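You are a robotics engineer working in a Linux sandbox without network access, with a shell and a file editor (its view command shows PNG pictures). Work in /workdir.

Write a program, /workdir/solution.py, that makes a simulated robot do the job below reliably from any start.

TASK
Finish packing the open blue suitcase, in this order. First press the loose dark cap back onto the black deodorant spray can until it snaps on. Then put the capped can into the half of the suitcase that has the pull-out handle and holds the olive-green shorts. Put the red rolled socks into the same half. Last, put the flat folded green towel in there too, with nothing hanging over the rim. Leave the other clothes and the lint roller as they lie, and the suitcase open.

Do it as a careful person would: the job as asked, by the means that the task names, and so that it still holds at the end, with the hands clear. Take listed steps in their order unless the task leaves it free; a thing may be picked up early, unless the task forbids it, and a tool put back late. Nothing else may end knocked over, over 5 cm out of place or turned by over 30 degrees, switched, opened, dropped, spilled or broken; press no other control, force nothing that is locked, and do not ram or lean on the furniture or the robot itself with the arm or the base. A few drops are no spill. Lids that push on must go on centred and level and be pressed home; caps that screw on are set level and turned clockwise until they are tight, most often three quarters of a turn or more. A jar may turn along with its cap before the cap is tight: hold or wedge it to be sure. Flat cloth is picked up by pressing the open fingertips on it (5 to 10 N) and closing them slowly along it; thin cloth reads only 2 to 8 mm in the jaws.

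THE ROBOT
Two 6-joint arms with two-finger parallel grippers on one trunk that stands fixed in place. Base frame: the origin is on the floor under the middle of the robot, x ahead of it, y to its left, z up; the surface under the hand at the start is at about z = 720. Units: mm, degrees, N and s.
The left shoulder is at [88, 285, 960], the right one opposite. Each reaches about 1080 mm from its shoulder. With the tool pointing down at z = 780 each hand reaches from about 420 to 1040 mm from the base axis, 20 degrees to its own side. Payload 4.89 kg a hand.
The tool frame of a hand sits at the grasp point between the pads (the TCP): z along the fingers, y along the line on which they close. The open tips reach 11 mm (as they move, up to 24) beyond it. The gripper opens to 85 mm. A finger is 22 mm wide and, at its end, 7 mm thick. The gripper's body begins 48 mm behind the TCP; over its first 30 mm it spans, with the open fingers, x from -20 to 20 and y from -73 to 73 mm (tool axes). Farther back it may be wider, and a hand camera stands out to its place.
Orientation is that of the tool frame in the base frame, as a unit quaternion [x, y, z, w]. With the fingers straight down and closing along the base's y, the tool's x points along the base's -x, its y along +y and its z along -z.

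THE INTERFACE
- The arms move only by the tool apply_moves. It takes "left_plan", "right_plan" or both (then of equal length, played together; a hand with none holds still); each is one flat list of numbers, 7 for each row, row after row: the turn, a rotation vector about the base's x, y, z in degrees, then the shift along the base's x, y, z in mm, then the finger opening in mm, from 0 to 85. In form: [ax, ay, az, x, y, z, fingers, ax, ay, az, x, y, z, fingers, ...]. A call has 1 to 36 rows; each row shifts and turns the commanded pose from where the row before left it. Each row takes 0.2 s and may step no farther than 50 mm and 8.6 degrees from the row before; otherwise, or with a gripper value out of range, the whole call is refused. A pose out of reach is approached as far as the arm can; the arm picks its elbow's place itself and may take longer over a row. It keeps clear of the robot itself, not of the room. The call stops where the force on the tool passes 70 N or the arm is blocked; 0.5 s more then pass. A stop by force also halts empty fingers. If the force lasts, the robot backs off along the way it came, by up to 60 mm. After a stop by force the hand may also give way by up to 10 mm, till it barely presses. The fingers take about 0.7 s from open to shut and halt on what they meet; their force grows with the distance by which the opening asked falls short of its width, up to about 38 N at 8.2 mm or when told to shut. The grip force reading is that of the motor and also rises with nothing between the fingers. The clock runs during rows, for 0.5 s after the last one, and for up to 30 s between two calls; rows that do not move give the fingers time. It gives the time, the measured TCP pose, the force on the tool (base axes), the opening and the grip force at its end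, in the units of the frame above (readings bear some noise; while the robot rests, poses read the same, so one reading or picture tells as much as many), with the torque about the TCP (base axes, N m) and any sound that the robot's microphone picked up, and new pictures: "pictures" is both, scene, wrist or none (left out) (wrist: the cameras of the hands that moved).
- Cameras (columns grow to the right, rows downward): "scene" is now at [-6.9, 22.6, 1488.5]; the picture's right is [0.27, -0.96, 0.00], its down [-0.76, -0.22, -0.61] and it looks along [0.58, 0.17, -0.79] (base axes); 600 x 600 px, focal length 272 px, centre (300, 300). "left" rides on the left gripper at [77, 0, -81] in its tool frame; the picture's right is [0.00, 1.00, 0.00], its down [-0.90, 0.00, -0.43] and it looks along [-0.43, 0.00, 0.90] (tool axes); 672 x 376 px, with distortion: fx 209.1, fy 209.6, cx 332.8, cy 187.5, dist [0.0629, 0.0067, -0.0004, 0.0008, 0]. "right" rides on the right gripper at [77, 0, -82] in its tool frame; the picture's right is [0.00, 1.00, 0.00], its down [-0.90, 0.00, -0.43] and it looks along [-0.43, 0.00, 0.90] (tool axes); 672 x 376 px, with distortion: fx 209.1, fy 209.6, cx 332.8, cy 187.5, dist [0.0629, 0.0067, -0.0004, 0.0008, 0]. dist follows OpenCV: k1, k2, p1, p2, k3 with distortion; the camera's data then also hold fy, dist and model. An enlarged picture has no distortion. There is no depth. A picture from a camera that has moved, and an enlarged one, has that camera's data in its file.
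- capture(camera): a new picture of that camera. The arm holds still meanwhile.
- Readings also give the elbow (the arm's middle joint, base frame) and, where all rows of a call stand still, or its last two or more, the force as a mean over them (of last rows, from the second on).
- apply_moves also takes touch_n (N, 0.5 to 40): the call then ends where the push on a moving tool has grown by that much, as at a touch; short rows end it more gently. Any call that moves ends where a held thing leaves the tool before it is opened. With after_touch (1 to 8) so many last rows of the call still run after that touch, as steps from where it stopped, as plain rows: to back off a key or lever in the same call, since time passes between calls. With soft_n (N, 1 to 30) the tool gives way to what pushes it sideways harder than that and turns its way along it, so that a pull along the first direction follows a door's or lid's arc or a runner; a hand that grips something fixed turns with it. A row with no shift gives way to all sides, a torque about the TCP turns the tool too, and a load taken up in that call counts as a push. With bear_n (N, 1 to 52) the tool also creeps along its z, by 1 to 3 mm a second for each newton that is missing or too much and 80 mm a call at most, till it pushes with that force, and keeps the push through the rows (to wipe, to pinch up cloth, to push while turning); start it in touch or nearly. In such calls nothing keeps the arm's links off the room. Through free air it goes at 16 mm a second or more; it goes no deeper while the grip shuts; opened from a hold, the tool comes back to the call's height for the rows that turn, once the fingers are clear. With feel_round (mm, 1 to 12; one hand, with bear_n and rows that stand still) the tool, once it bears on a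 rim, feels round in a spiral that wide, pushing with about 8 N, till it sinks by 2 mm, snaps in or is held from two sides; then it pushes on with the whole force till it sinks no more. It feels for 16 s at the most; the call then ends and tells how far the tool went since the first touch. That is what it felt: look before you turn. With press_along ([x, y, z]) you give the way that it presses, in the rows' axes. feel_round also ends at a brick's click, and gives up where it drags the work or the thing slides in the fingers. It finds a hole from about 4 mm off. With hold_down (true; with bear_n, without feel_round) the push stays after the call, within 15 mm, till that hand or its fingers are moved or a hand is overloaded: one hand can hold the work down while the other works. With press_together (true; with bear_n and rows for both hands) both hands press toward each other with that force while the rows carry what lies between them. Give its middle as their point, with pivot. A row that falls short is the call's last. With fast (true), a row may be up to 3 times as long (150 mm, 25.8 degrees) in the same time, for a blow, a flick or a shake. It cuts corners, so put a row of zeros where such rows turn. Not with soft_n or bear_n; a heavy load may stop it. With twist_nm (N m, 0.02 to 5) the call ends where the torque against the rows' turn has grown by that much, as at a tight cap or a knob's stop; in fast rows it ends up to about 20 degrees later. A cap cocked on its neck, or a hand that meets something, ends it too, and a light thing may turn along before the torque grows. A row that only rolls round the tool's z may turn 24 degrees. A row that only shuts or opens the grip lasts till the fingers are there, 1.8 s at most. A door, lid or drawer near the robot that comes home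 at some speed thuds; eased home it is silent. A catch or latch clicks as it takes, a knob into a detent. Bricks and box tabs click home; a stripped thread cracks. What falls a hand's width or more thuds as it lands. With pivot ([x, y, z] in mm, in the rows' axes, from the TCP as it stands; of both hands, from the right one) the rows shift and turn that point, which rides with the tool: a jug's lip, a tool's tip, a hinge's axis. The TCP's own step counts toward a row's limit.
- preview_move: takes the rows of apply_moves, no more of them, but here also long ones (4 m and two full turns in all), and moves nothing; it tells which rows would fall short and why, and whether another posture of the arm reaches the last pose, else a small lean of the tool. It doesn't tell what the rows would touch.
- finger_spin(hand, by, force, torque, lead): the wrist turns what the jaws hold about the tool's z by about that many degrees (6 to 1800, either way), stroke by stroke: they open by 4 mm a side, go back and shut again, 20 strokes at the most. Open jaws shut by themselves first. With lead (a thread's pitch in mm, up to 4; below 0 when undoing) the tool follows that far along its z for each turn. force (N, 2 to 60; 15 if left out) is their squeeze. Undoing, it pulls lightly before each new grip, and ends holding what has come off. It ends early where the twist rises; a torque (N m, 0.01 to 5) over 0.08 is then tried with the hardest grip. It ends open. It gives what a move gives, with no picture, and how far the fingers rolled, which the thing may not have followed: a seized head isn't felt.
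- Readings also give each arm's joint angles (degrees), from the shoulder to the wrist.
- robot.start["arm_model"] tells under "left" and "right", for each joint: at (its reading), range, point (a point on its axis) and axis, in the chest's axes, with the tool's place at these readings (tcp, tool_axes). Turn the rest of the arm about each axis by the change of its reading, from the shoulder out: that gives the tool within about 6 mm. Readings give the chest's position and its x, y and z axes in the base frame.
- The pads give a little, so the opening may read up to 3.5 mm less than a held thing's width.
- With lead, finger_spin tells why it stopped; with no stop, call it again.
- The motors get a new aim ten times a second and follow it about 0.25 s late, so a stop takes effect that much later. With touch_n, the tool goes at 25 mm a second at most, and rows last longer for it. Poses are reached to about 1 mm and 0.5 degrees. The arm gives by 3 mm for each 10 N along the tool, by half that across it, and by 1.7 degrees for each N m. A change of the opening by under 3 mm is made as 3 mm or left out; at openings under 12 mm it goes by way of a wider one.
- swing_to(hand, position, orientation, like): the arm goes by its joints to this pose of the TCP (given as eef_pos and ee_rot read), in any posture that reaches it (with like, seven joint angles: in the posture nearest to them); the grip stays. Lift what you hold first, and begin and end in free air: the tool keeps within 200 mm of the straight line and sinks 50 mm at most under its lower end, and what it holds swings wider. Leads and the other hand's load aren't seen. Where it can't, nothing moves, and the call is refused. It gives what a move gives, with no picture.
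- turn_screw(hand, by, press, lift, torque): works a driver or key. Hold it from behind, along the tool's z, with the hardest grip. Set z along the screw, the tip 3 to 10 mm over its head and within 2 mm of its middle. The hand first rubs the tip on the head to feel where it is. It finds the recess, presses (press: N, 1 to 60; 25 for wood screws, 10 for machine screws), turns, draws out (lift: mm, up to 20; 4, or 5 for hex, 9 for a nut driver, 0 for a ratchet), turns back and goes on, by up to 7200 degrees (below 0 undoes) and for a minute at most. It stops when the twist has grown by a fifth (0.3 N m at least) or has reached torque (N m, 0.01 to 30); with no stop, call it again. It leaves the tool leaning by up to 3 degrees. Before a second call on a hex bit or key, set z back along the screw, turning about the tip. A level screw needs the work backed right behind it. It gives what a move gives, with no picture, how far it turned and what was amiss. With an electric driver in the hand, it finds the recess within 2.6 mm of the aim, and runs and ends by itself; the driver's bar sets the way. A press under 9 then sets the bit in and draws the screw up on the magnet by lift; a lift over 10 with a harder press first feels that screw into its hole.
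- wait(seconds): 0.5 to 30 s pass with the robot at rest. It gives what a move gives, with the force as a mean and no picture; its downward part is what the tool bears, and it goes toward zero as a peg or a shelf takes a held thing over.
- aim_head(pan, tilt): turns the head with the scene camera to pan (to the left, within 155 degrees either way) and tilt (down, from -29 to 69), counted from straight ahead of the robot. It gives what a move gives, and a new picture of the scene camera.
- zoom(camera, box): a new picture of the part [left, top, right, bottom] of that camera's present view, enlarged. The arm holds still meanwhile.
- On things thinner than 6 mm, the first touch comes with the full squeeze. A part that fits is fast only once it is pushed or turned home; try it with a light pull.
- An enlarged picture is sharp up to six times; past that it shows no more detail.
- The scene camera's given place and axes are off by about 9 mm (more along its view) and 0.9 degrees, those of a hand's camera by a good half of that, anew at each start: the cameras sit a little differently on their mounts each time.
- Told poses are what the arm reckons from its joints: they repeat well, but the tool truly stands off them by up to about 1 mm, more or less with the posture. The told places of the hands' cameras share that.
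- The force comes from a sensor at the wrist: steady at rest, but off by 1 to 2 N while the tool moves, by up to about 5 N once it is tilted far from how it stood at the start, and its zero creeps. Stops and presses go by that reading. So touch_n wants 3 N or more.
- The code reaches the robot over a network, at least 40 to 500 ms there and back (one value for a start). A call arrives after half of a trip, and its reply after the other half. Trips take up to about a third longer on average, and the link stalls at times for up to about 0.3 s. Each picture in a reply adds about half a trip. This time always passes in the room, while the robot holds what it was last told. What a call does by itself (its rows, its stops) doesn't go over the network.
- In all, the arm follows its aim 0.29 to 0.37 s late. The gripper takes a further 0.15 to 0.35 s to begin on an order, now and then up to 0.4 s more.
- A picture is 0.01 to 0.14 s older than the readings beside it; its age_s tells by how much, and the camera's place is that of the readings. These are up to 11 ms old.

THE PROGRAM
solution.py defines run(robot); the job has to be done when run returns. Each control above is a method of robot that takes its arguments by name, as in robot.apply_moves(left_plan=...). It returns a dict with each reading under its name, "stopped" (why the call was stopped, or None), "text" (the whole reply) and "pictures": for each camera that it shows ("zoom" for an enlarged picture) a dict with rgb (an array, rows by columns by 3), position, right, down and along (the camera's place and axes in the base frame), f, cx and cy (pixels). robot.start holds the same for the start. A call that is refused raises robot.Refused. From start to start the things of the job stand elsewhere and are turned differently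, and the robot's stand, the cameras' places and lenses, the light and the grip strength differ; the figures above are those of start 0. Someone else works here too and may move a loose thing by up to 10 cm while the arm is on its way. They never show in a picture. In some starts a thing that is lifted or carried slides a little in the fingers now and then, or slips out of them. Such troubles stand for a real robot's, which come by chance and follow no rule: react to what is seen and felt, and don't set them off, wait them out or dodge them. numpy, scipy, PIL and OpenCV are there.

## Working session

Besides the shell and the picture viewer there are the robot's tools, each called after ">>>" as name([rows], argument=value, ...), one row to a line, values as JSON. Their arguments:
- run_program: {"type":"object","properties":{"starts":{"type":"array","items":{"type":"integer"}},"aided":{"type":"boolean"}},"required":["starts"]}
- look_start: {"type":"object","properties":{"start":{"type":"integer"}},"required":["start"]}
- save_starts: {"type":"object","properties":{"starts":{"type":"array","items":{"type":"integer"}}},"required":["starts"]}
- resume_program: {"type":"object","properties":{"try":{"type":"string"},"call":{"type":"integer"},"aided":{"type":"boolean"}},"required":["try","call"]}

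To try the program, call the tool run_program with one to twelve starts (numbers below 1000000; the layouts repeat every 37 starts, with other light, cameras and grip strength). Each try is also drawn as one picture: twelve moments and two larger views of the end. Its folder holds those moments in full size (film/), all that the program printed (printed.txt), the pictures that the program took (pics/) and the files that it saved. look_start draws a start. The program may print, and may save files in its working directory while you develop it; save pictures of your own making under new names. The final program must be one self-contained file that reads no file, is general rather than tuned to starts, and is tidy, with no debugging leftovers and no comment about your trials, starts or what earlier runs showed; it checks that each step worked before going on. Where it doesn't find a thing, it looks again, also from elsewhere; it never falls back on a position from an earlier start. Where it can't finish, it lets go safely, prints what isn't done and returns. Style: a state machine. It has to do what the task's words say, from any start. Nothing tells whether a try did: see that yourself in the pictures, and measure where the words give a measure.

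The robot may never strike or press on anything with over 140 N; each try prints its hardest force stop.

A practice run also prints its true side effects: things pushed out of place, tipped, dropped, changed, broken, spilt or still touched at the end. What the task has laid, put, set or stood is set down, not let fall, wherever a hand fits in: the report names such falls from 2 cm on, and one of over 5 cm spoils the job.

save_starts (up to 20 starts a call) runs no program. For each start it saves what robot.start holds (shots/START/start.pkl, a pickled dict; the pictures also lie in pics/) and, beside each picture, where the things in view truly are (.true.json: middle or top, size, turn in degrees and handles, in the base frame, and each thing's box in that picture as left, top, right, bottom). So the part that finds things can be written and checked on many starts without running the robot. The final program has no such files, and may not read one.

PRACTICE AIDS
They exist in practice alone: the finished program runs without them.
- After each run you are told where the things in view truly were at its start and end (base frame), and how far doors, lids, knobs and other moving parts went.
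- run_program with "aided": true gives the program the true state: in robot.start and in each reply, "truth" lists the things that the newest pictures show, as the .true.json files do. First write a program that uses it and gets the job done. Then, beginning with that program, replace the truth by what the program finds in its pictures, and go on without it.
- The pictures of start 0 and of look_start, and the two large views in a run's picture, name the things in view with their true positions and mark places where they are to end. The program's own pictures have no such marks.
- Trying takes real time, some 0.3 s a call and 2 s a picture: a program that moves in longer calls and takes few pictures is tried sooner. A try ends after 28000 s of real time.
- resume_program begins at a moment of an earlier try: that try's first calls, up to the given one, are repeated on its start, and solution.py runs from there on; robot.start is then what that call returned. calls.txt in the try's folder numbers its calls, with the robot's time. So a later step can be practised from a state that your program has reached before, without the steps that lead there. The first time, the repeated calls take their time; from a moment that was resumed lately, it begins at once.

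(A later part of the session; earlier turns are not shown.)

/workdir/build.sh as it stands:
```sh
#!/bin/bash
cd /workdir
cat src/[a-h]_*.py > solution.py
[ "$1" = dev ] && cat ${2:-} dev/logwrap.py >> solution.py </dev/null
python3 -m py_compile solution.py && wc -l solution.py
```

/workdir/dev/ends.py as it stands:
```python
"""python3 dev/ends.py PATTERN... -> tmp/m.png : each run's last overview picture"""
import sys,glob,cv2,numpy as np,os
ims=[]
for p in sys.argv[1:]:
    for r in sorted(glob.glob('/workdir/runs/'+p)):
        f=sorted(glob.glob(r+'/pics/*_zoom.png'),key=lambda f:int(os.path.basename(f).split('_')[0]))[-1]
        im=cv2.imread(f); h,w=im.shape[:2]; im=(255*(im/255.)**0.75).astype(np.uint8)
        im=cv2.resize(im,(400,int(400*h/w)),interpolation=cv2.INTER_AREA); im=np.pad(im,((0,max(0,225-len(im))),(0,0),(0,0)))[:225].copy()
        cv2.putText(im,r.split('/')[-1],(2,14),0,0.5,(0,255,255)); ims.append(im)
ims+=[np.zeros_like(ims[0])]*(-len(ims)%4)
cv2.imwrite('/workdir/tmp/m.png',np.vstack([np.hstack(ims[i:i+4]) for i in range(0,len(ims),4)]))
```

>>> run_program(starts=[1023,1024,1025,1026,1027,1028,1029,1030,1031,1032,1033,1034])

```text
start 1023: the program ran to its end; ended at 228 s after 104 calls; force stops 0; side effects: none; picture: runs/025_start1023/film.png
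truly, at the start (base frame, mm): deodorant can middle [291.0, 185.0, 797.0], turned 48.0 degrees; suitcase middle [561.0, -84.0, 780.0], turned -90.0 degrees; clean rolled socks middle [750.0, 170.0, 748.0]; folded towel middle [402.0, 700.0, 725.0], its own corners [[507.0, 851.0, 723.0], [499.0, 849.0, 729.0], [500.0, 551.0, 728.0], [503.0, 553.0, 723.0]], 53% lying open; baggage label middle [578.0, 117.0, 816.0], its own corners [[547.0, 116.0, 794.0], [618.0, 119.0, 798.0], [587.0, 117.0, 829.0], [564.0, 117.0, 835.0]], 24% lying open; suitcase pull handle middle [457.0, -98.0, 734.0], slid to 0.0 (shut 0.0, open 400.0); olive shorts middle [381.0, -56.0, 770.0], its own corners (two of the hem, then the upper outer ends) [[308.0, 61.0, 792.0], [308.0, -157.0, 756.0], [466.0, -134.0, 747.0], [423.0, 76.0, 747.0]], the middle of its top edge [424.0, -55.0, 747.0], 27% lying open; third lock dial middle [407.0, 102.0, 782.0], turned to 252.0 degrees (shut 0.0, open 324.0); second lock dial middle [393.0, 102.0, 782.0], turned to 72.0 degrees (shut 0.0, open 324.0); first lock dial middle [378.0, 102.0, 782.0], turned to 144.0 degrees (shut 0.0, open 324.0); grey lint roller roll middle [582.0, 263.0, 748.0], turned to -0.7 degrees (shut 0.0, open 360.0); dirt-bike t-shirt middle [589.0, 377.0, 726.0], its own corners (two of the hem, then the upper outer ends) [[279.0, 322.0, 731.0], [278.0, 319.0, 727.0], [778.0, 345.0, 725.0], [758.0, 472.0, 732.0]], the middle of its top edge [858.0, 423.0, 722.0], 51% lying open; lint roller middle [506.0, 258.0, 745.0], turned -86.0 degrees; pull handle release button middle [275.0, -98.0, 734.0], slid to -0.0 (shut 0.0, open 4.0); lid middle [400.0, 160.0, 741.0], turned -90.0 degrees
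truly, at the end (base frame, mm): deodorant can middle [740.0, -122.0, 770.0], turned 0.0 degrees; suitcase middle [561.0, -84.0, 780.0], turned -90.0 degrees; clean rolled socks middle [744.0, 34.0, 774.0]; folded towel middle [606.0, -78.0, 758.0], its own corners [[700.0, 23.0, 749.0], [682.0, 79.0, 749.0], [707.0, -211.0, 749.0], [691.0, -176.0, 749.0]], 44% lying open; lock-side suitcase hook middle [405.0, -710.0, 815.0], turned to 90.0 degrees (shut 0.0, open 90.0); suitcase lid middle [562.0, -503.0, 750.0], turned to 180.0 degrees (shut 0.0, open 180.0); wheel-side suitcase hook middle [760.0, -710.0, 815.0], turned to 90.0 degrees (shut 0.0, open 90.0)
truly, parts that move: suitcase pull handle slides from 0 (shut) to 400 (open) mm: 0 at the start, 0 to 0 on the way, 0 at the end; third lock dial turns from 0 (shut) to 324 (open) degrees: 252 at the start, 252 to 252 on the way, 252 at the end; second lock dial turns from 0 (shut) to 324 (open) degrees: 72 at the start, 72 to 72 on the way, 72 at the end; first lock dial turns from 0 (shut) to 324 (open) degrees: 144 at the start, 144 to 144 on the way, 144 at the end; grey lint roller roll turns from 0 (shut) to 360 (open) degrees: -0.7 at the start, -0.7 to -0.7 on the way, -0.7 at the end; pull handle release button slides from 0 (shut) to 4 (open) mm: -0 at the start, -0 to -0 on the way, -0 at the end; suitcase lid turns from 0 (shut) to 180 (open) degrees: 180 at the start, 180 to 180 on the way, 180 at the end; back left castor turns from 0 (shut) to 360 (open) degrees: 2.2 at the start, 2.2 to 2.4 on the way, 2.4 at the end

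start 1024: the program ran to its end; ended at 229 s after 104 calls; force stops 0; side effects: none; picture: runs/025_start1024/film.png
truly, at the start (base frame, mm): deodorant can middle [326.0, 121.0, 797.0], turned 98.0 degrees; suitcase middle [612.0, -134.0, 780.0], turned -90.0 degrees; clean rolled socks middle [800.0, 120.0, 748.0]; folded towel middle [452.0, 650.0, 725.0], its own corners [[557.0, 802.0, 723.0], [549.0, 799.0, 729.0], [550.0, 501.0, 728.0], [553.0, 503.0, 723.0]], 53% lying open; olive shorts middle [431.0, -106.0, 770.0], its own corners (two of the hem, then the upper outer ends) [[358.0, 11.0, 792.0], [358.0, -207.0, 756.0], [516.0, -184.0, 747.0], [473.0, 26.0, 747.0]], the middle of its top edge [474.0, -105.0, 747.0], 27% lying open; suitcase pull handle middle [507.0, -148.0, 734.0], slid to 0.0 (shut 0.0, open 400.0); baggage label middle [628.0, 68.0, 816.0], its own corners [[597.0, 67.0, 794.0], [668.0, 69.0, 798.0], [637.0, 68.0, 829.0], [614.0, 67.0, 835.0]], 24% lying open; third lock dial middle [457.0, 52.0, 782.0], turned to 252.0 degrees (shut 0.0, open 324.0); second lock dial middle [442.0, 52.0, 782.0], turned to 72.0 degrees (shut 0.0, open 324.0); dirt-bike t-shirt middle [639.0, 327.0, 726.0], its own corners (two of the hem, then the upper outer ends) [[329.0, 272.0, 731.0], [328.0, 269.0, 727.0], [828.0, 295.0, 725.0], [808.0, 422.0, 732.0]], the middle of its top edge [908.0, 374.0, 722.0], 51% lying open
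truly, at the end (base frame, mm): deodorant can middle [788.0, -158.0, 770.0], turned 0.0 degrees; suitcase middle [612.0, -134.0, 780.0], turned -90.0 degrees; clean rolled socks middle [791.0, -12.0, 774.0]; folded towel middle [655.0, -137.0, 763.0], its own corners [[749.0, -29.0, 749.0], [725.0, -17.0, 750.0], [707.0, -266.0, 754.0], [708.0, -234.0, 749.0]], 34% lying open; lock-side suitcase hook middle [455.0, -760.0, 815.0], turned to 90.0 degrees (shut 0.0, open 90.0); suitcase lid middle [612.0, -553.0, 750.0], turned to 180.0 degrees (shut 0.0, open 180.0)
truly, parts that move: suitcase pull handle slides from 0 (shut) to 400 (open) mm: 0 at the start, 0 to 0 on the way, 0 at the end; third lock dial turns from 0 (shut) to 324 (open) degrees: 252 at the start, 252 to 252 on the way, 252 at the end; second lock dial turns from 0 (shut) to 324 (open) degrees: 72 at the start, 72 to 72 on the way, 72 at the end; suitcase lid turns from 0 (shut) to 180 (open) degrees: 180 at the start, 180 to 180 on the way, 180 at the end; pull handle release button slides from 0 (shut) to 4 (open) mm: -0 at the start, -0 to -0 on the way, -0 at the end; grey lint roller roll turns from 0 (shut) to 360 (open) degrees: -0.7 at the start, -0.7 to -0.7 on the way, -0.7 at the end; first lock dial turns from 0 (shut) to 324 (open) degrees: 144 at the start, 144 to 144 on the way, 144 at the end; back left castor turns from 0 (shut) to 360 (open) degrees: 2.2 at the start, 2.2 to 2.4 on the way, 2.4 at the end

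start 1025: the program ran to its end; ended at 250 s after 119 calls; force stops 0; side effects: none; picture: runs/025_start1025/film.png
truly, at the start (base frame, mm): deodorant can middle [274.0, 185.0, 797.0], turned 38.0 degrees; suitcase middle [512.0, -84.0, 780.0], turned -90.0 degrees; clean rolled socks middle [700.0, 170.0, 748.0]; folded towel middle [352.0, 700.0, 725.0], its own corners [[457.0, 852.0, 723.0], [449.0, 849.0, 729.0], [450.0, 551.0, 728.0], [453.0, 553.0, 723.0]], 53% lying open; baggage label middle [528.0, 118.0, 816.0], its own corners [[497.0, 117.0, 794.0], [568.0, 119.0, 798.0], [537.0, 118.0, 829.0], [514.0, 117.0, 835.0]], 24% lying open; olive shorts middle [331.0, -56.0, 770.0], its own corners (two of the hem, then the upper outer ends) [[258.0, 61.0, 792.0], [258.0, -157.0, 756.0], [416.0, -134.0, 747.0], [373.0, 76.0, 747.0]], the middle of its top edge [374.0, -55.0, 747.0], 27% lying open; third lock dial middle [357.0, 102.0, 782.0], turned to 252.0 degrees (shut 0.0, open 324.0); suitcase pull handle middle [407.0, -98.0, 734.0], slid to 0.0 (shut 0.0, open 400.0); second lock dial middle [342.0, 102.0, 782.0], turned to 72.0 degrees (shut 0.0, open 324.0); first lock dial middle [328.0, 102.0, 782.0], turned to 144.0 degrees (shut 0.0, open 324.0); dirt-bike t-shirt middle [539.0, 377.0, 726.0], its own corners (two of the hem, then the upper outer ends) [[229.0, 322.0, 731.0], [228.0, 319.0, 727.0], [728.0, 345.0, 725.0], [708.0, 472.0, 732.0]], the middle of its top edge [808.0, 424.0, 722.0], 51% lying open; grey lint roller roll middle [532.0, 263.0, 748.0], turned to -0.7 degrees (shut 0.0, open 360.0); lint roller middle [455.0, 258.0, 745.0], turned -86.0 degrees; lid middle [350.0, 160.0, 741.0], turned -90.0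 degrees
truly, at the end (base frame, mm): deodorant can middle [688.0, -111.0, 770.0], turned 0.0 degrees; suitcase middle [512.0, -84.0, 780.0], turned -90.0 degrees; clean rolled socks middle [693.0, 35.0, 774.0]; folded towel middle [541.0, -88.0, 765.0], its own corners [[603.0, 43.0, 749.0], [626.0, 47.0, 749.0], [616.0, -187.0, 762.0], [576.0, -222.0, 749.0]], 31% lying open; lock-side suitcase hook middle [355.0, -710.0, 815.0], turned to 90.0 degrees (shut 0.0, open 90.0); suitcase lid middle [512.0, -503.0, 750.0], turned to 180.0 degrees (shut 0.0, open 180.0); wheel-side suitcase hook middle [710.0, -710.0, 815.0], turned to 90.0 degrees (shut 0.0, open 90.0)
truly, parts that move: third lock dial turns from 0 (shut) to 324 (open) degrees: 252 at the start, 252 to 252 on the way, 252 at the end; suitcase pull handle slides from 0 (shut) to 400 (open) mm: 0 at the start, 0 to 0 on the way, 0 at the end; second lock dial turns from 0 (shut) to 324 (open) degrees: 72 at the start, 72 to 72 on the way, 72 at the end; first lock dial turns from 0 (shut) to 324 (open) degrees: 144 at the start, 144 to 144 on the way, 144 at the end; grey lint roller roll turns from 0 (shut) to 360 (open) degrees: -0.7 at the start, -0.7 to -0.7 on the way, -0.7 at the end; suitcase lid turns from 0 (shut) to 180 (open) degrees: 180 at the start, 180 to 180 on the way, 180 at the end; pull handle release button slides from 0 (shut) to 4 (open) mm: -0 at the start, -0 to -0 on the way, -0 at the end; back left castor turns from 0 (shut) to 360 (open) degrees: 2.2 at the start, 2.2 to 2.5 on the way, 2.5 at the end
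PACK_CAN: the can slipped out of the fingers

start 1026: the program ran to its end; ended at 223 s after 104 calls; force stops 0; side effects: none; picture: runs/025_start1026/film.png
truly, at the start (base frame, mm): deodorant can middle [224.0, 176.0, 797.0], turned -3.0 degrees; suitcase middle [511.0, -84.0, 780.0], turned -90.0 degrees; clean rolled socks middle [700.0, 170.0, 748.0]; folded towel middle [352.0, 700.0, 725.0], its own corners [[457.0, 851.0, 723.0], [449.0, 849.0, 729.0], [450.0, 551.0, 728.0], [453.0, 553.0, 723.0]], 53% lying open; baggage label middle [528.0, 117.0, 816.0], its own corners [[497.0, 116.0, 794.0], [568.0, 119.0, 798.0], [537.0, 117.0, 829.0], [514.0, 117.0, 835.0]], 24% lying open; suitcase pull handle middle [407.0, -98.0, 734.0], slid to 0.0 (shut 0.0, open 400.0); olive shorts middle [331.0, -56.0, 770.0], its own corners (two of the hem, then the upper outer ends) [[258.0, 61.0, 792.0], [258.0, -157.0, 756.0], [416.0, -134.0, 747.0], [373.0, 76.0, 747.0]], the middle of its top edge [374.0, -55.0, 747.0], 27% lying open; third lock dial middle [357.0, 102.0, 782.0], turned to 252.0 degrees (shut 0.0, open 324.0); second lock dial middle [343.0, 102.0, 782.0], turned to 72.0 degrees (shut 0.0, open 324.0); first lock dial middle [328.0, 102.0, 782.0], turned to 144.0 degrees (shut 0.0, open 324.0); back left castor middle [802.0, 61.0, 754.0], turned to 2.2 degrees (shut 0.0, open 360.0); back left wheel middle [822.0, 51.0, 754.0], turned to -0.0 degrees (shut 0.0, open 360.0); dirt-bike t-shirt middle [539.0, 377.0, 726.0], its own corners (two of the hem, then the upper outer ends) [[229.0, 322.0, 731.0], [228.0, 319.0, 727.0], [728.0, 345.0, 725.0], [708.0, 472.0, 732.0]], the middle of its top edge [808.0, 423.0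, 722.0], 51% lying open; lid middle [350.0, 160.0, 741.0], turned -90.0 degrees; grey lint roller roll middle [532.0, 263.0, 748.0], turned to -0.7 degrees (shut 0.0, open 360.0); lint roller middle [456.0, 258.0, 745.0], turned -86.0 degrees
truly, at the end (base frame, mm): deodorant can middle [690.0, -111.0, 770.0], turned 180.0 degrees; suitcase middle [511.0, -84.0, 780.0], turned -90.0 degrees; clean rolled socks middle [693.0, 32.0, 774.0]; folded towel middle [533.0, -78.0, 754.0], its own corners [[631.0, 41.0, 749.0], [634.0, 64.0, 749.0], [629.0, -225.0, 749.0], [632.0, -149.0, 749.0]], 48% lying open; lock-side suitcase hook middle [355.0, -710.0, 815.0], turned to 90.0 degrees (shut 0.0, open 90.0); suitcase lid middle [512.0, -503.0, 750.0], turned to 180.0 degrees (shut 0.0, open 180.0); wheel-side suitcase hook middle [710.0, -710.0, 815.0], turned to 90.0 degrees (shut 0.0, open 90.0)
truly, parts that move: suitcase pull handle slides from 0 (shut) to 400 (open) mm: 0 at the start, 0 to 0 on the way, 0 at the end; third lock dial turns from 0 (shut) to 324 (open) degrees: 252 at the start, 252 to 252 on the way, 252 at the end; second lock dial turns from 0 (shut) to 324 (open) degrees: 72 at the start, 72 to 72 on the way, 72 at the end; first lock dial turns from 0 (shut) to 324 (open) degrees: 144 at the start, 144 to 144 on the way, 144 at the end; back left castor turns from 0 (shut) to 360 (open) degrees: 2.2 at the start, 2.2 to 2.3 on the way, 2.3 at the end; back left wheel turns from 0 (shut) to 360 (open) degrees: -0 at the start, -0 to -0 on the way, -0 at the end; grey lint roller roll turns from 0 (shut) to 360 (open) degrees: -0.7 at the start, -0.7 to -0.7 on the way, -0.7 at the end; suitcase lid turns from 0 (shut) to 180 (open) degrees: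 180 at the start, 180 to 180 on the way, 180 at the end

start 1027: the program ran to its end; ended at 252 s after 104 calls; force stops 0; side effects: none; picture: runs/025_start1027/film.png
truly, at the start (base frame, mm): deodorant can middle [283.0, 140.0, 797.0], turned -164.0 degrees; suitcase middle [511.0, -134.0, 780.0], turned -90.0 degrees; clean rolled socks middle [700.0, 120.0, 748.0]; folded towel middle [352.0, 650.0, 725.0], its own corners [[457.0, 801.0, 723.0], [449.0, 799.0, 729.0], [450.0, 501.0, 728.0], [453.0, 503.0, 723.0]], 53% lying open; grey lint roller roll middle [532.0, 213.0, 748.0], turned to -0.7 degrees (shut 0.0, open 360.0); dirt-bike t-shirt middle [539.0, 327.0, 726.0], its own corners (two of the hem, then the upper outer ends) [[229.0, 272.0, 731.0], [228.0, 269.0, 727.0], [728.0, 295.0, 725.0], [708.0, 422.0, 732.0]], the middle of its top edge [808.0, 373.0, 722.0], 51% lying open; lint roller middle [455.0, 208.0, 745.0], turned -86.0 degrees; baggage label middle [528.0, 67.0, 816.0], its own corners [[497.0, 66.0, 794.0], [568.0, 69.0, 798.0], [537.0, 67.0, 829.0], [514.0, 67.0, 835.0]], 24% lying open; suitcase pull handle middle [407.0, -148.0, 734.0], slid to 0.0 (shut 0.0, open 400.0); olive shorts middle [331.0, -106.0, 770.0], its own corners (two of the hem, then the upper outer ends) [[258.0, 11.0, 792.0], [258.0, -207.0, 756.0], [416.0, -184.0, 747.0], [373.0, 26.0, 747.0]], the middle of its top edge [374.0, -105.0, 747.0], 27% lying open
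truly, at the end (base frame, mm): deodorant can middle [686.0, -160.0, 770.0], turned 0.0 degrees; suitcase middle [511.0, -134.0, 780.0], turned -90.0 degrees; clean rolled socks middle [691.0, -18.0, 774.0]; folded towel middle [519.0, -129.0, 758.0], its own corners [[610.0, -83.0, 749.0], [637.0, 11.0, 749.0], [623.0, -250.0, 749.0], [477.0, -229.0, 749.0]], 43% lying open; lock-side suitcase hook middle [355.0, -760.0, 815.0], turned to 90.0 degrees (shut 0.0, open 90.0); suitcase lid middle [512.0, -553.0, 750.0], turned to 180.0 degrees (shut 0.0, open 180.0); wheel-side suitcase hook middle [710.0, -760.0, 815.0], turned to 90.0 degrees (shut 0.0, open 90.0)
truly, parts that move: grey lint roller roll turns from 0 (shut) to 360 (open) degrees: -0.7 at the start, -0.7 to -0.7 on the way, -0.7 at the end; suitcase pull handle slides from 0 (shut) to 400 (open) mm: 0 at the start, 0 to 0 on the way, 0 at the end; suitcase lid turns from 0 (shut) to 180 (open) degrees: 180 at the start, 180 to 180 on the way, 180 at the end; first lock dial turns from 0 (shut) to 324 (open) degrees: 144 at the start, 144 to 144 on the way, 144 at the end; second lock dial turns from 0 (shut) to 324 (open) degrees: 72 at the start, 72 to 72 on the way, 72 at the end; third lock dial turns from 0 (shut) to 324 (open) degrees: 252 at the start, 252 to 252 on the way, 252 at the end; pull handle release button slides from 0 (shut) to 4 (open) mm: -0 at the start, -0 to -0 on the way, -0 at the end; back left castor turns from 0 (shut) to 360 (open) degrees: 2.2 at the start, 2.2 to 2.3 on the way, 2.3 at the end

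start 1028: the program ran to its end; ended at 243 s after 104 calls; force stops 0; side effects: none; picture: runs/025_start1028/film.png
truly, at the start (base frame, mm): deodorant can middle [298.0, 70.0, 797.0], turned 175.0 degrees; suitcase middle [561.0, -184.0, 780.0], turned -90.0 degrees; clean rolled socks middle [750.0, 70.0, 748.0]; folded towel middle [402.0, 600.0, 725.0], its own corners [[507.0, 751.0, 723.0], [499.0, 749.0, 729.0], [500.0, 451.0, 728.0], [503.0, 453.0, 723.0]], 53% lying open; baggage label middle [578.0, 17.0, 816.0], its own corners [[547.0, 16.0, 794.0], [618.0, 19.0, 798.0], [587.0, 17.0, 829.0], [564.0, 17.0, 835.0]], 24% lying open; suitcase pull handle middle [457.0, -198.0, 734.0], slid to 0.0 (shut 0.0, open 400.0); olive shorts middle [381.0, -156.0, 770.0], its own corners (two of the hem, then the upper outer ends) [[308.0, -39.0, 792.0], [308.0, -257.0, 756.0], [466.0, -234.0, 747.0], [423.0, -24.0, 747.0]], the middle of its top edge [424.0, -155.0, 747.0], 27% lying open; lint roller middle [505.0, 158.0, 745.0], turned -86.0 degrees; grey lint roller roll middle [582.0, 163.0, 748.0], turned to -0.7 degrees (shut 0.0, open 360.0); dirt-bike t-shirt middle [589.0, 277.0, 726.0], its own corners (two of the hem, then the upper outer ends) [[279.0, 222.0, 731.0], [278.0, 219.0, 727.0], [778.0, 245.0, 725.0], [758.0, 372.0, 732.0]], the middle of its top edge [858.0, 323.0, 722.0], 51% lying open
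truly, at the end (base frame, mm): deodorant can middle [737.0, -214.0, 770.0], turned 0.0 degrees; suitcase middle [561.0, -184.0, 780.0], turned -90.0 degrees; clean rolled socks middle [746.0, -75.0, 774.0]; folded towel middle [583.0, -178.0, 757.0], its own corners [[691.0, -110.0, 749.0], [695.0, -36.0, 749.0], [696.0, -282.0, 749.0], [578.0, -263.0, 750.0]], 46% lying open; lock-side suitcase hook middle [405.0, -810.0, 815.0], turned to 90.0 degrees (shut 0.0, open 90.0); suitcase lid middle [562.0, -603.0, 750.0], turned to 180.0 degrees (shut 0.0, open 180.0)
truly, parts that move: suitcase pull handle slides from 0 (shut) to 400 (open) mm: 0 at the start, 0 to 0 on the way, 0 at the end; grey lint roller roll turns from 0 (shut) to 360 (open) degrees: -0.7 at the start, -0.7 to -0.7 on the way, -0.7 at the end; suitcase lid turns from 0 (shut) to 180 (open) degrees: 180 at the start, 180 to 180 on the way, 180 at the end; pull handle release button slides from 0 (shut) to 4 (open) mm: -0 at the start, -0 to -0 on the way, -0 at the end; first lock dial turns from 0 (shut) to 324 (open) degrees: 144 at the start, 144 to 144 on the way, 144 at the end; second lock dial turns from 0 (shut) to 324 (open) degrees: 72 at the start, 72 to 72 on the way, 72 at the end; third lock dial turns from 0 (shut) to 324 (open) degrees: 252 at the start, 252 to 252 on the way, 252 at the end; back left wheel turns from 0 (shut) to 360 (open) degrees: -0 at the start, -0 to -0 on the way, -0 at the end

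start 1029: the program ran to its end; ended at 302 s after 145 calls; force stops 0; side effects: none; picture: runs/025_start1029/film.png
truly, at the start (base frame, mm): deodorant can middle [326.0, 187.0, 797.0], turned -122.0 degrees; suitcase middle [561.0, -84.0, 780.0], turned -90.0 degrees; clean rolled socks middle [750.0, 170.0, 748.0]; folded towel middle [402.0, 700.0, 725.0], its own corners [[507.0, 851.0, 723.0], [499.0, 849.0, 729.0], [500.0, 551.0, 728.0], [503.0, 553.0, 723.0]], 53% lying open; baggage label middle [578.0, 117.0, 816.0], its own corners [[547.0, 116.0, 794.0], [618.0, 119.0, 798.0], [587.0, 117.0, 829.0], [564.0, 117.0, 835.0]], 24% lying open; dirt-bike t-shirt middle [589.0, 377.0, 726.0], its own corners (two of the hem, then the upper outer ends) [[279.0, 322.0, 731.0], [278.0, 319.0, 727.0], [778.0, 345.0, 725.0], [758.0, 472.0, 732.0]], the middle of its top edge [858.0, 423.0, 722.0], 51% lying open; olive shorts middle [381.0, -56.0, 770.0], its own corners (two of the hem, then the upper outer ends) [[308.0, 61.0, 792.0], [308.0, -157.0, 756.0], [466.0, -134.0, 747.0], [423.0, 76.0, 747.0]], the middle of its top edge [424.0, -55.0, 747.0], 27% lying open; grey lint roller roll middle [582.0, 263.0, 748.0], turned to -0.7 degrees (shut 0.0, open 360.0); suitcase pull handle middle [457.0, -98.0, 734.0], slid to 0.0 (shut 0.0, open 400.0); flower-print t-shirt middle [766.0, 710.0, 739.0], its own corners (two of the hem, then the upper outer ends) [[791.0, 747.0, 727.0], [638.0, 786.0, 761.0], [675.0, 667.0, 742.0], [923.0, 737.0, 732.0]], the middle of its top edge [910.0, 647.0, 722.0], 22% lying open; lint roller middle [506.0, 258.0, 745.0], turned -86.0 degrees; lid middle [400.0, 160.0, 741.0], turned -90.0 degrees
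truly, at the end (base frame, mm): deodorant can middle [738.0, -112.0, 770.0], turned -180.0 degrees; suitcase middle [561.0, -84.0, 780.0], turned -90.0 degrees; clean rolled socks middle [742.0, 30.0, 774.0]; folded towel middle [585.0, -99.0, 762.0], its own corners [[527.0, -232.0, 749.0], [674.0, -49.0, 749.0], [702.0, -84.0, 749.0], [581.0, -263.0, 782.0]], 35% lying open; lock-side suitcase hook middle [405.0, -710.0, 815.0], turned to 90.0 degrees (shut 0.0, open 90.0); suitcase lid middle [562.0, -503.0, 750.0], turned to 180.0 degrees (shut 0.0, open 180.0); wheel-side suitcase hook middle [760.0, -710.0, 815.0], turned to 90.0 degrees (shut 0.0, open 90.0)
truly, parts that move: grey lint roller roll turns from 0 (shut) to 360 (open) degrees: -0.7 at the start, -0.7 to -0.7 on the way, -0.7 at the end; suitcase pull handle slides from 0 (shut) to 400 (open) mm: 0 at the start, 0 to 0 on the way, 0 at the end; suitcase lid turns from 0 (shut) to 180 (open) degrees: 180 at the start, 180 to 180 on the way, 180 at the end; pull handle release button slides from 0 (shut) to 4 (open) mm: -0 at the start, -0 to -0 on the way, -0 at the end; first lock dial turns from 0 (shut) to 324 (open) degrees: 144 at the start, 144 to 144 on the way, 144 at the end; second lock dial turns from 0 (shut) to 324 (open) degrees: 72 at the start, 72 to 72 on the way, 72 at the end; third lock dial turns from 0 (shut) to 324 (open) degrees: 252 at the start, 252 to 252 on the way, 252 at the end; back left castor turns from 0 (shut) to 360 (open) degrees: 2.2 at the start, 2.2 to 2.3 on the way, 2.3 at the end
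TAKE_TOWEL: the towel does not stay in one place
TAKE_TOWEL: the towel does not stay in one place
TAKE_TOWEL: the towel does not stay in one place

start 1030: the program ran to its end; ended at 374 s after 127 calls; force stops 0; side effects: none; picture: runs/025_start1030/film.png
truly, at the start (base frame, mm): deodorant can middle [335.0, 171.0, 797.0], turned 15.0 degrees; suitcase middle [561.0, -84.0, 780.0], turned -90.0 degrees; clean rolled socks middle [750.0, 170.0, 748.0]; folded towel middle [402.0, 700.0, 725.0], its own corners [[507.0, 851.0, 723.0], [499.0, 849.0, 729.0], [500.0, 551.0, 728.0], [503.0, 553.0, 723.0]], 53% lying open; baggage label middle [578.0, 117.0, 816.0], its own corners [[547.0, 116.0, 794.0], [618.0, 119.0, 798.0], [587.0, 117.0, 829.0], [564.0, 117.0, 835.0]], 24% lying open; suitcase pull handle middle [457.0, -98.0, 734.0], slid to 0.0 (shut 0.0, open 400.0); olive shorts middle [381.0, -56.0, 770.0], its own corners (two of the hem, then the upper outer ends) [[308.0, 61.0, 792.0], [308.0, -157.0, 756.0], [466.0, -134.0, 747.0], [423.0, 76.0, 747.0]], the middle of its top edge [424.0, -55.0, 747.0], 27% lying open; lint roller middle [506.0, 258.0, 745.0], turned -86.0 degrees; grey lint roller roll middle [582.0, 263.0, 748.0], turned to -0.7 degrees (shut 0.0, open 360.0); lid middle [400.0, 160.0, 741.0], turned -90.0 degrees
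truly, at the end (base frame, mm): deodorant can middle [737.0, -108.0, 770.0], turned -180.0 degrees; suitcase middle [561.0, -84.0, 780.0], turned -90.0 degrees; clean rolled socks middle [742.0, 37.0, 774.0]; folded towel middle [590.0, -81.0, 761.0], its own corners [[645.0, 48.0, 749.0], [674.0, 45.0, 749.0], [715.0, -179.0, 749.0], [621.0, -126.0, 749.0]], 39% lying open; lock-side suitcase hook middle [405.0, -710.0, 815.0], turned to 90.0 degrees (shut 0.0, open 90.0); suitcase lid middle [562.0, -503.0, 750.0], turned to 180.0 degrees (shut 0.0, open 180.0); wheel-side suitcase hook middle [760.0, -710.0, 815.0], turned to 90.0 degrees (shut 0.0, open 90.0)
truly, parts that move: suitcase pull handle slides from 0 (shut) to 400 (open) mm: 0 at the start, 0 to 0 on the way, 0 at the end; grey lint roller roll turns from 0 (shut) to 360 (open) degrees: -0.7 at the start, -0.7 to -0.7 on the way, -0.7 at the end; suitcase lid turns from 0 (shut) to 180 (open) degrees: 180 at the start, 180 to 180 on the way, 180 at the end; pull handle release button slides from 0 (shut) to 4 (open) mm: -0 at the start, -0 to -0 on the way, -0 at the end; first lock dial turns from 0 (shut) to 324 (open) degrees: 144 at the start, 144 to 144 on the way, 144 at the end; second lock dial turns from 0 (shut) to 324 (open) degrees: 72 at the start, 72 to 72 on the way, 72 at the end; third lock dial turns from 0 (shut) to 324 (open) degrees: 252 at the start, 252 to 252 on the way, 252 at the end; lock-side suitcase hook turns from 0 (shut) to 90 (open) degrees: 90 at the start, 90 to 90 on the way, 90 at the end

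start 1031: the program ran to its end; ended at 170 s after 97 calls; force stops 0; side effects: none; picture: runs/025_start1031/film.png
truly, at the start (base frame, mm): deodorant can middle [388.0, 127.0, 797.0], turned 1.0 degrees; suitcase middle [612.0, -134.0, 780.0], turned -90.0 degrees; clean rolled socks middle [800.0, 120.0, 748.0]; folded towel middle [452.0, 650.0, 725.0], its own corners [[557.0, 802.0, 723.0], [549.0, 799.0, 729.0], [550.0, 501.0, 728.0], [553.0, 503.0, 723.0]], 53% lying open; olive shorts middle [431.0, -106.0, 770.0], its own corners (two of the hem, then the upper outer ends) [[358.0, 11.0, 792.0], [358.0, -207.0, 756.0], [516.0, -184.0, 747.0], [473.0, 26.0, 747.0]], the middle of its top edge [474.0, -105.0, 747.0], 27% lying open; suitcase pull handle middle [507.0, -148.0, 734.0], slid to 0.0 (shut 0.0, open 400.0); dirt-bike t-shirt middle [639.0, 327.0, 726.0], its own corners (two of the hem, then the upper outer ends) [[329.0, 272.0, 731.0], [328.0, 269.0, 727.0], [828.0, 295.0, 725.0], [808.0, 422.0, 732.0]], the middle of its top edge [908.0, 374.0, 722.0], 51% lying open; grey lint roller roll middle [632.0, 213.0, 748.0], turned to -0.7 degrees (shut 0.0, open 360.0); baggage label middle [628.0, 68.0, 816.0], its own corners [[597.0, 67.0, 794.0], [668.0, 69.0, 798.0], [637.0, 68.0, 829.0], [614.0, 67.0, 835.0]], 24% lying open; lint roller middle [555.0, 208.0, 745.0], turned -86.0 degrees; pull handle release button middle [325.0, -148.0, 734.0], slid to -0.0 (shut 0.0, open 4.0); lid middle [450.0, 110.0, 741.0], turned -90.0 degrees
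truly, at the end (base frame, mm): deodorant can middle [388.0, 127.0, 797.0], turned 1.0 degrees; suitcase middle [612.0, -137.0, 780.0], turned -90.0 degrees; clean rolled socks middle [800.0, 120.0, 748.0]; folded towel middle [452.0, 650.0, 725.0], its own corners [[557.0, 802.0, 723.0], [549.0, 799.0, 729.0], [550.0, 501.0, 728.0], [553.0, 503.0, 723.0]], 53% lying open; lock-side suitcase hook middle [457.0, -763.0, 815.0], turned to 90.0 degrees (shut 0.0, open 90.0); suitcase lid middle [613.0, -556.0, 750.0], turned to 180.0 degrees (shut 0.0, open 180.0)
truly, parts that move: suitcase pull handle slides from 0 (shut) to 400 (open) mm: 0 at the start, 0 to 0 on the way, 0 at the end; grey lint roller roll turns from 0 (shut) to 360 (open) degrees: -0.7 at the start, -0.7 to -0.7 on the way, -0.7 at the end; pull handle release button slides from 0 (shut) to 4 (open) mm: -0 at the start, -0 to -0 on the way, -0 at the end; suitcase lid turns from 0 (shut) to 180 (open) degrees: 180 at the start, 180 to 180 on the way, 180 at the end; first lock dial turns from 0 (shut) to 324 (open) degrees: 144 at the start, 144 to 144 on the way, 144 at the end; second lock dial turns from 0 (shut) to 324 (open) degrees: 72 at the start, 72 to 72 on the way, 72 at the end; third lock dial turns from 0 (shut) to 324 (open) degrees: 252 at the start, 252 to 252 on the way, 252 at the end; lock-side suitcase hook turns from 0 (shut) to 90 (open) degrees: 90 at the start, 90 to 90 on the way, 90 at the end
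TAKE_CAP: the hand met something beside the cap
TAKE_CAP: the hand met something beside the cap
TAKE_CAP: the hand met something beside the cap
TAKE_CAP: the hand met something beside the cap
TAKE_CAP: the hand met something beside the cap
Not done: cap the can and pack it; pack the socks; pack the towel

start 1032: the program ran to its end; ended at 295 s after 129 calls; force stops 0; side effects: none; picture: runs/025_start1032/film.png
truly, at the start (base frame, mm): deodorant can middle [281.0, 187.0, 797.0], turned -28.0 degrees; suitcase middle [511.0, -84.0, 780.0], turned -90.0 degrees; clean rolled socks middle [700.0, 170.0, 748.0]; folded towel middle [352.0, 700.0, 725.0], its own corners [[457.0, 851.0, 723.0], [449.0, 849.0, 729.0], [450.0, 551.0, 728.0], [453.0, 553.0, 723.0]], 53% lying open; dirt-bike t-shirt middle [539.0, 377.0, 726.0], its own corners (two of the hem, then the upper outer ends) [[229.0, 322.0, 731.0], [228.0, 319.0, 727.0], [728.0, 345.0, 725.0], [708.0, 472.0, 732.0]], the middle of its top edge [808.0, 423.0, 722.0], 51% lying open; baggage label middle [528.0, 117.0, 816.0], its own corners [[497.0, 116.0, 794.0], [568.0, 119.0, 798.0], [537.0, 117.0, 829.0], [514.0, 117.0, 835.0]], 24% lying open; grey lint roller roll middle [532.0, 263.0, 748.0], turned to -0.7 degrees (shut 0.0, open 360.0); lint roller middle [456.0, 258.0, 745.0], turned -86.0 degrees; suitcase pull handle middle [407.0, -98.0, 734.0], slid to 0.0 (shut 0.0, open 400.0); olive shorts middle [331.0, -56.0, 770.0], its own corners (two of the hem, then the upper outer ends) [[258.0, 61.0, 792.0], [258.0, -157.0, 756.0], [416.0, -134.0, 747.0], [373.0, 76.0, 747.0]], the middle of its top edge [374.0, -55.0, 747.0], 27% lying open; back left castor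 middle [802.0, 61.0, 754.0], turned to 2.2 degrees (shut 0.0, open 360.0); back left wheel middle [822.0, 51.0, 754.0], turned to -0.0 degrees (shut 0.0, open 360.0)
truly, at the end (base frame, mm): deodorant can middle [693.0, -97.0, 770.0], turned -1.0 degrees; suitcase middle [511.0, -84.0, 780.0], turned -90.0 degrees; clean rolled socks middle [691.0, 33.0, 774.0]; folded towel middle [536.0, -76.0, 756.0], its own corners [[621.0, 49.0, 749.0], [632.0, 65.0, 755.0], [645.0, -192.0, 756.0], [644.0, -179.0, 749.0]], 46% lying open; lock-side suitcase hook middle [355.0, -710.0, 815.0], turned to 90.0 degrees (shut 0.0, open 90.0); suitcase lid middle [512.0, -503.0, 750.0], turned to 180.0 degrees (shut 0.0, open 180.0); wheel-side suitcase hook middle [710.0, -710.0, 815.0], turned to 90.0 degrees (shut 0.0, open 90.0)
truly, parts that move: grey lint roller roll turns from 0 (shut) to 360 (open) degrees: -0.7 at the start, -0.7 to -0.7 on the way, -0.7 at the end; suitcase pull handle slides from 0 (shut) to 400 (open) mm: 0 at the start, 0 to 0 on the way, 0 at the end; back left castor turns from 0 (shut) to 360 (open) degrees: 2.2 at the start, 2.2 to 2.6 on the way, 2.6 at the end; back left wheel turns from 0 (shut) to 360 (open) degrees: -0 at the start, -0 to -0 on the way, -0 at the end; suitcase lid turns from 0 (shut) to 180 (open) degrees: 180 at the start, 180 to 180 on the way, 180 at the end; pull handle release button slides from 0 (shut) to 4 (open) mm: -0 at the start, -0 to -0 on the way, -0 at the end; first lock dial turns from 0 (shut) to 324 (open) degrees: 144 at the start, 144 to 144 on the way, 144 at the end; second lock dial turns from 0 (shut) to 324 (open) degrees: 72 at the start, 72 to 72 on the way, 72 at the end
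PACK_CAN: the can slipped out of the fingers

start 1033: the program ran to its end; ended at 246 s after 104 calls; force stops 0; side effects: none; picture: runs/025_start1033/film.png
truly, at the start (base frame, mm): deodorant can middle [283.0, 130.0, 797.0], turned 155.0 degrees; suitcase middle [561.0, -134.0, 780.0], turned -90.0 degrees; clean rolled socks middle [750.0, 120.0, 748.0]; folded towel middle [402.0, 650.0, 725.0], its own corners [[507.0, 801.0, 723.0], [499.0, 799.0, 729.0], [500.0, 501.0, 728.0], [503.0, 503.0, 723.0]], 53% lying open; baggage label middle [578.0, 67.0, 816.0], its own corners [[547.0, 66.0, 794.0], [618.0, 69.0, 798.0], [587.0, 67.0, 829.0], [564.0, 67.0, 835.0]], 24% lying open; grey lint roller roll middle [582.0, 213.0, 748.0], turned to -0.7 degrees (shut 0.0, open 360.0); dirt-bike t-shirt middle [589.0, 327.0, 726.0], its own corners (two of the hem, then the upper outer ends) [[279.0, 272.0, 731.0], [278.0, 269.0, 727.0], [778.0, 295.0, 725.0], [758.0, 422.0, 732.0]], the middle of its top edge [858.0, 373.0, 722.0], 51% lying open; suitcase pull handle middle [457.0, -148.0, 734.0], slid to 0.0 (shut 0.0, open 400.0); lint roller middle [505.0, 208.0, 745.0], turned -86.0 degrees; olive shorts middle [381.0, -106.0, 770.0], its own corners (two of the hem, then the upper outer ends) [[308.0, 11.0, 792.0], [308.0, -207.0, 756.0], [466.0, -184.0, 747.0], [423.0, 26.0, 747.0]], the middle of its top edge [424.0, -105.0, 747.0], 27% lying open
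truly, at the end (base frame, mm): deodorant can middle [736.0, -160.0, 770.0], turned 0.0 degrees; suitcase middle [561.0, -134.0, 780.0], turned -90.0 degrees; clean rolled socks middle [741.0, -17.0, 774.0]; folded towel middle [585.0, -167.0, 762.0], its own corners [[632.0, -189.0, 749.0], [684.0, -3.0, 749.0], [680.0, -213.0, 749.0], [507.0, -289.0, 749.0]], 42% lying open; lock-side suitcase hook middle [405.0, -760.0, 815.0], turned to 90.0 degrees (shut 0.0, open 90.0); suitcase lid middle [562.0, -553.0, 750.0], turned to 180.0 degrees (shut 0.0, open 180.0)
truly, parts that move: grey lint roller roll turns from 0 (shut) to 360 (open) degrees: -0.7 at the start, -0.7 to -0.7 on the way, -0.7 at the end; suitcase pull handle slides from 0 (shut) to 400 (open) mm: 0 at the start, 0 to 0 on the way, 0 at the end; suitcase lid turns from 0 (shut) to 180 (open) degrees: 180 at the start, 180 to 180 on the way, 180 at the end; pull handle release button slides from 0 (shut) to 4 (open) mm: -0 at the start, -0 to -0 on the way, -0 at the end; first lock dial turns from 0 (shut) to 324 (open) degrees: 144 at the start, 144 to 144 on the way, 144 at the end; second lock dial turns from 0 (shut) to 324 (open) degrees: 72 at the start, 72 to 72 on the way, 72 at the end; third lock dial turns from 0 (shut) to 324 (open) degrees: 252 at the start, 252 to 252 on the way, 252 at the end; back left castor turns from 0 (shut) to 360 (open) degrees: 2.2 at the start, 2.2 to 2.3 on the way, 2.3 at the end

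start 1034: the program ran to its end; ended at 286 s after 105 calls; force stops 0; side effects: none; picture: runs/025_start1034/film.png
truly, at the start (base frame, mm): deodorant can middle [372.0, 78.0, 797.0], turned -57.0 degrees; suitcase middle [612.0, -184.0, 780.0], turned -90.0 degrees; clean rolled socks middle [800.0, 70.0, 748.0]; folded towel middle [452.0, 600.0, 725.0], its own corners [[557.0, 752.0, 723.0], [549.0, 749.0, 729.0], [550.0, 451.0, 728.0], [553.0, 453.0, 723.0]], 53% lying open; baggage label middle [628.0, 18.0, 816.0], its own corners [[597.0, 17.0, 794.0], [668.0, 19.0, 798.0], [637.0, 18.0, 829.0], [614.0, 17.0, 835.0]], 24% lying open; olive shorts middle [431.0, -156.0, 770.0], its own corners (two of the hem, then the upper outer ends) [[358.0, -39.0, 792.0], [358.0, -257.0, 756.0], [516.0, -234.0, 747.0], [473.0, -24.0, 747.0]], the middle of its top edge [474.0, -155.0, 747.0], 27% lying open; lint roller middle [555.0, 158.0, 745.0], turned -86.0 degrees; grey lint roller roll middle [632.0, 163.0, 748.0], turned to -0.7 degrees (shut 0.0, open 360.0); third lock dial middle [457.0, 2.0, 782.0], turned to 252.0 degrees (shut 0.0, open 324.0); second lock dial middle [442.0, 2.0, 782.0], turned to 72.0 degrees (shut 0.0, open 324.0); suitcase pull handle middle [507.0, -198.0, 734.0], slid to 0.0 (shut 0.0, open 400.0); first lock dial middle [428.0, 2.0, 782.0], turned to 144.0 degrees (shut 0.0, open 324.0); dirt-bike t-shirt middle [639.0, 277.0, 726.0], its own corners (two of the hem, then the upper outer ends) [[329.0, 222.0, 731.0], [328.0, 219.0, 727.0], [828.0, 245.0, 725.0], [808.0, 372.0, 732.0]], the middle of its top edge [908.0, 324.0, 722.0], 51% lying open; lid middle [450.0, 60.0, 741.0], turned -90.0 degrees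; pull handle release button middle [325.0, -198.0, 734.0], slid to -0.0 (shut 0.0, open 4.0)
truly, at the end (base frame, mm): deodorant can middle [793.0, -214.0, 770.0], turned 180.0 degrees; suitcase middle [612.0, -184.0, 780.0], turned -90.0 degrees; clean rolled socks middle [774.0, -69.0, 774.0]; folded towel middle [639.0, -175.0, 755.0], its own corners [[733.0, -60.0, 749.0], [736.0, -31.0, 749.0], [731.0, -323.0, 752.0], [734.0, -292.0, 749.0]], 47% lying open; lock-side suitcase hook middle [455.0, -810.0, 815.0], turned to 90.0 degrees (shut 0.0, open 90.0); suitcase lid middle [612.0, -603.0, 750.0], turned to 180.0 degrees (shut 0.0, open 180.0)
truly, parts that move: grey lint roller roll turns from 0 (shut) to 360 (open) degrees: -0.7 at the start, -0.7 to -0.7 on the way, -0.7 at the end; third lock dial turns from 0 (shut) to 324 (open) degrees: 252 at the start, 252 to 252 on the way, 252 at the end; second lock dial turns from 0 (shut) to 324 (open) degrees: 72 at the start, 72 to 72 on the way, 72 at the end; suitcase pull handle slides from 0 (shut) to 400 (open) mm: 0 at the start, 0 to 0 on the way, 0 at the end; first lock dial turns from 0 (shut) to 324 (open) degrees: 144 at the start, 144 to 144 on the way, 144 at the end; pull handle release button slides from 0 (shut) to 4 (open) mm: -0 at the start, -0 to -0 on the way, -0 at the end; suitcase lid turns from 0 (shut) to 180 (open) degrees: 180 at the start, 180 to 180 on the way, 180 at the end; back left wheel turns from 0 (shut) to 360 (open) degrees: -0 at the start, -0 to -0 on the way, -0 at the end
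```

```bash
cd /workdir
python3 dev/ends.py '025*'; sed -n 22,36p runs/025_start1031/calls.txt | cut -c1-200; ls runs/025_start1031/pics | grep png | tr '\n' ' '; ./build.sh dev
```

```text
22 39.9 s zoom
23 41.4 s apply_moves
24 41.5 s zoom
25 45.5 s apply_moves
26 45.6 s zoom
27 50.3 s apply_moves
28 50.4 s zoom
29 53.4 s apply_moves
30 54.6 s apply_moves
31 56.0 s apply_moves
32 57.9 s apply_moves
33 59.4 s apply_moves
34 59.5 s zoom
35 62.1 s apply_moves
36 62.3 s zoom
000_left.png 000_right.png 000_scene.png 004_zoom.png 005_zoom.png 008_zoom.png 010_zoom.png 013_zoom.png 015_zoom.png 018_zoom.png 020_zoom.png 023_zoom.png 025_zoom.png 027_zoom.png 030_zoom.png 032_zoom.png 035_zoom.png 042_zoom.png 045_zoom.png 052_zoom.png 055_zoom.png 062_zoom.png 065_zoom.png 072_zoom.png 075_zoom.png 082_zoom.png 085_zoom.png 092_zoom.png 095_zoom.png 102_zoom.png 104_zoom.png 111_zoom.png 114_zoom.png 1491 solution.py
```

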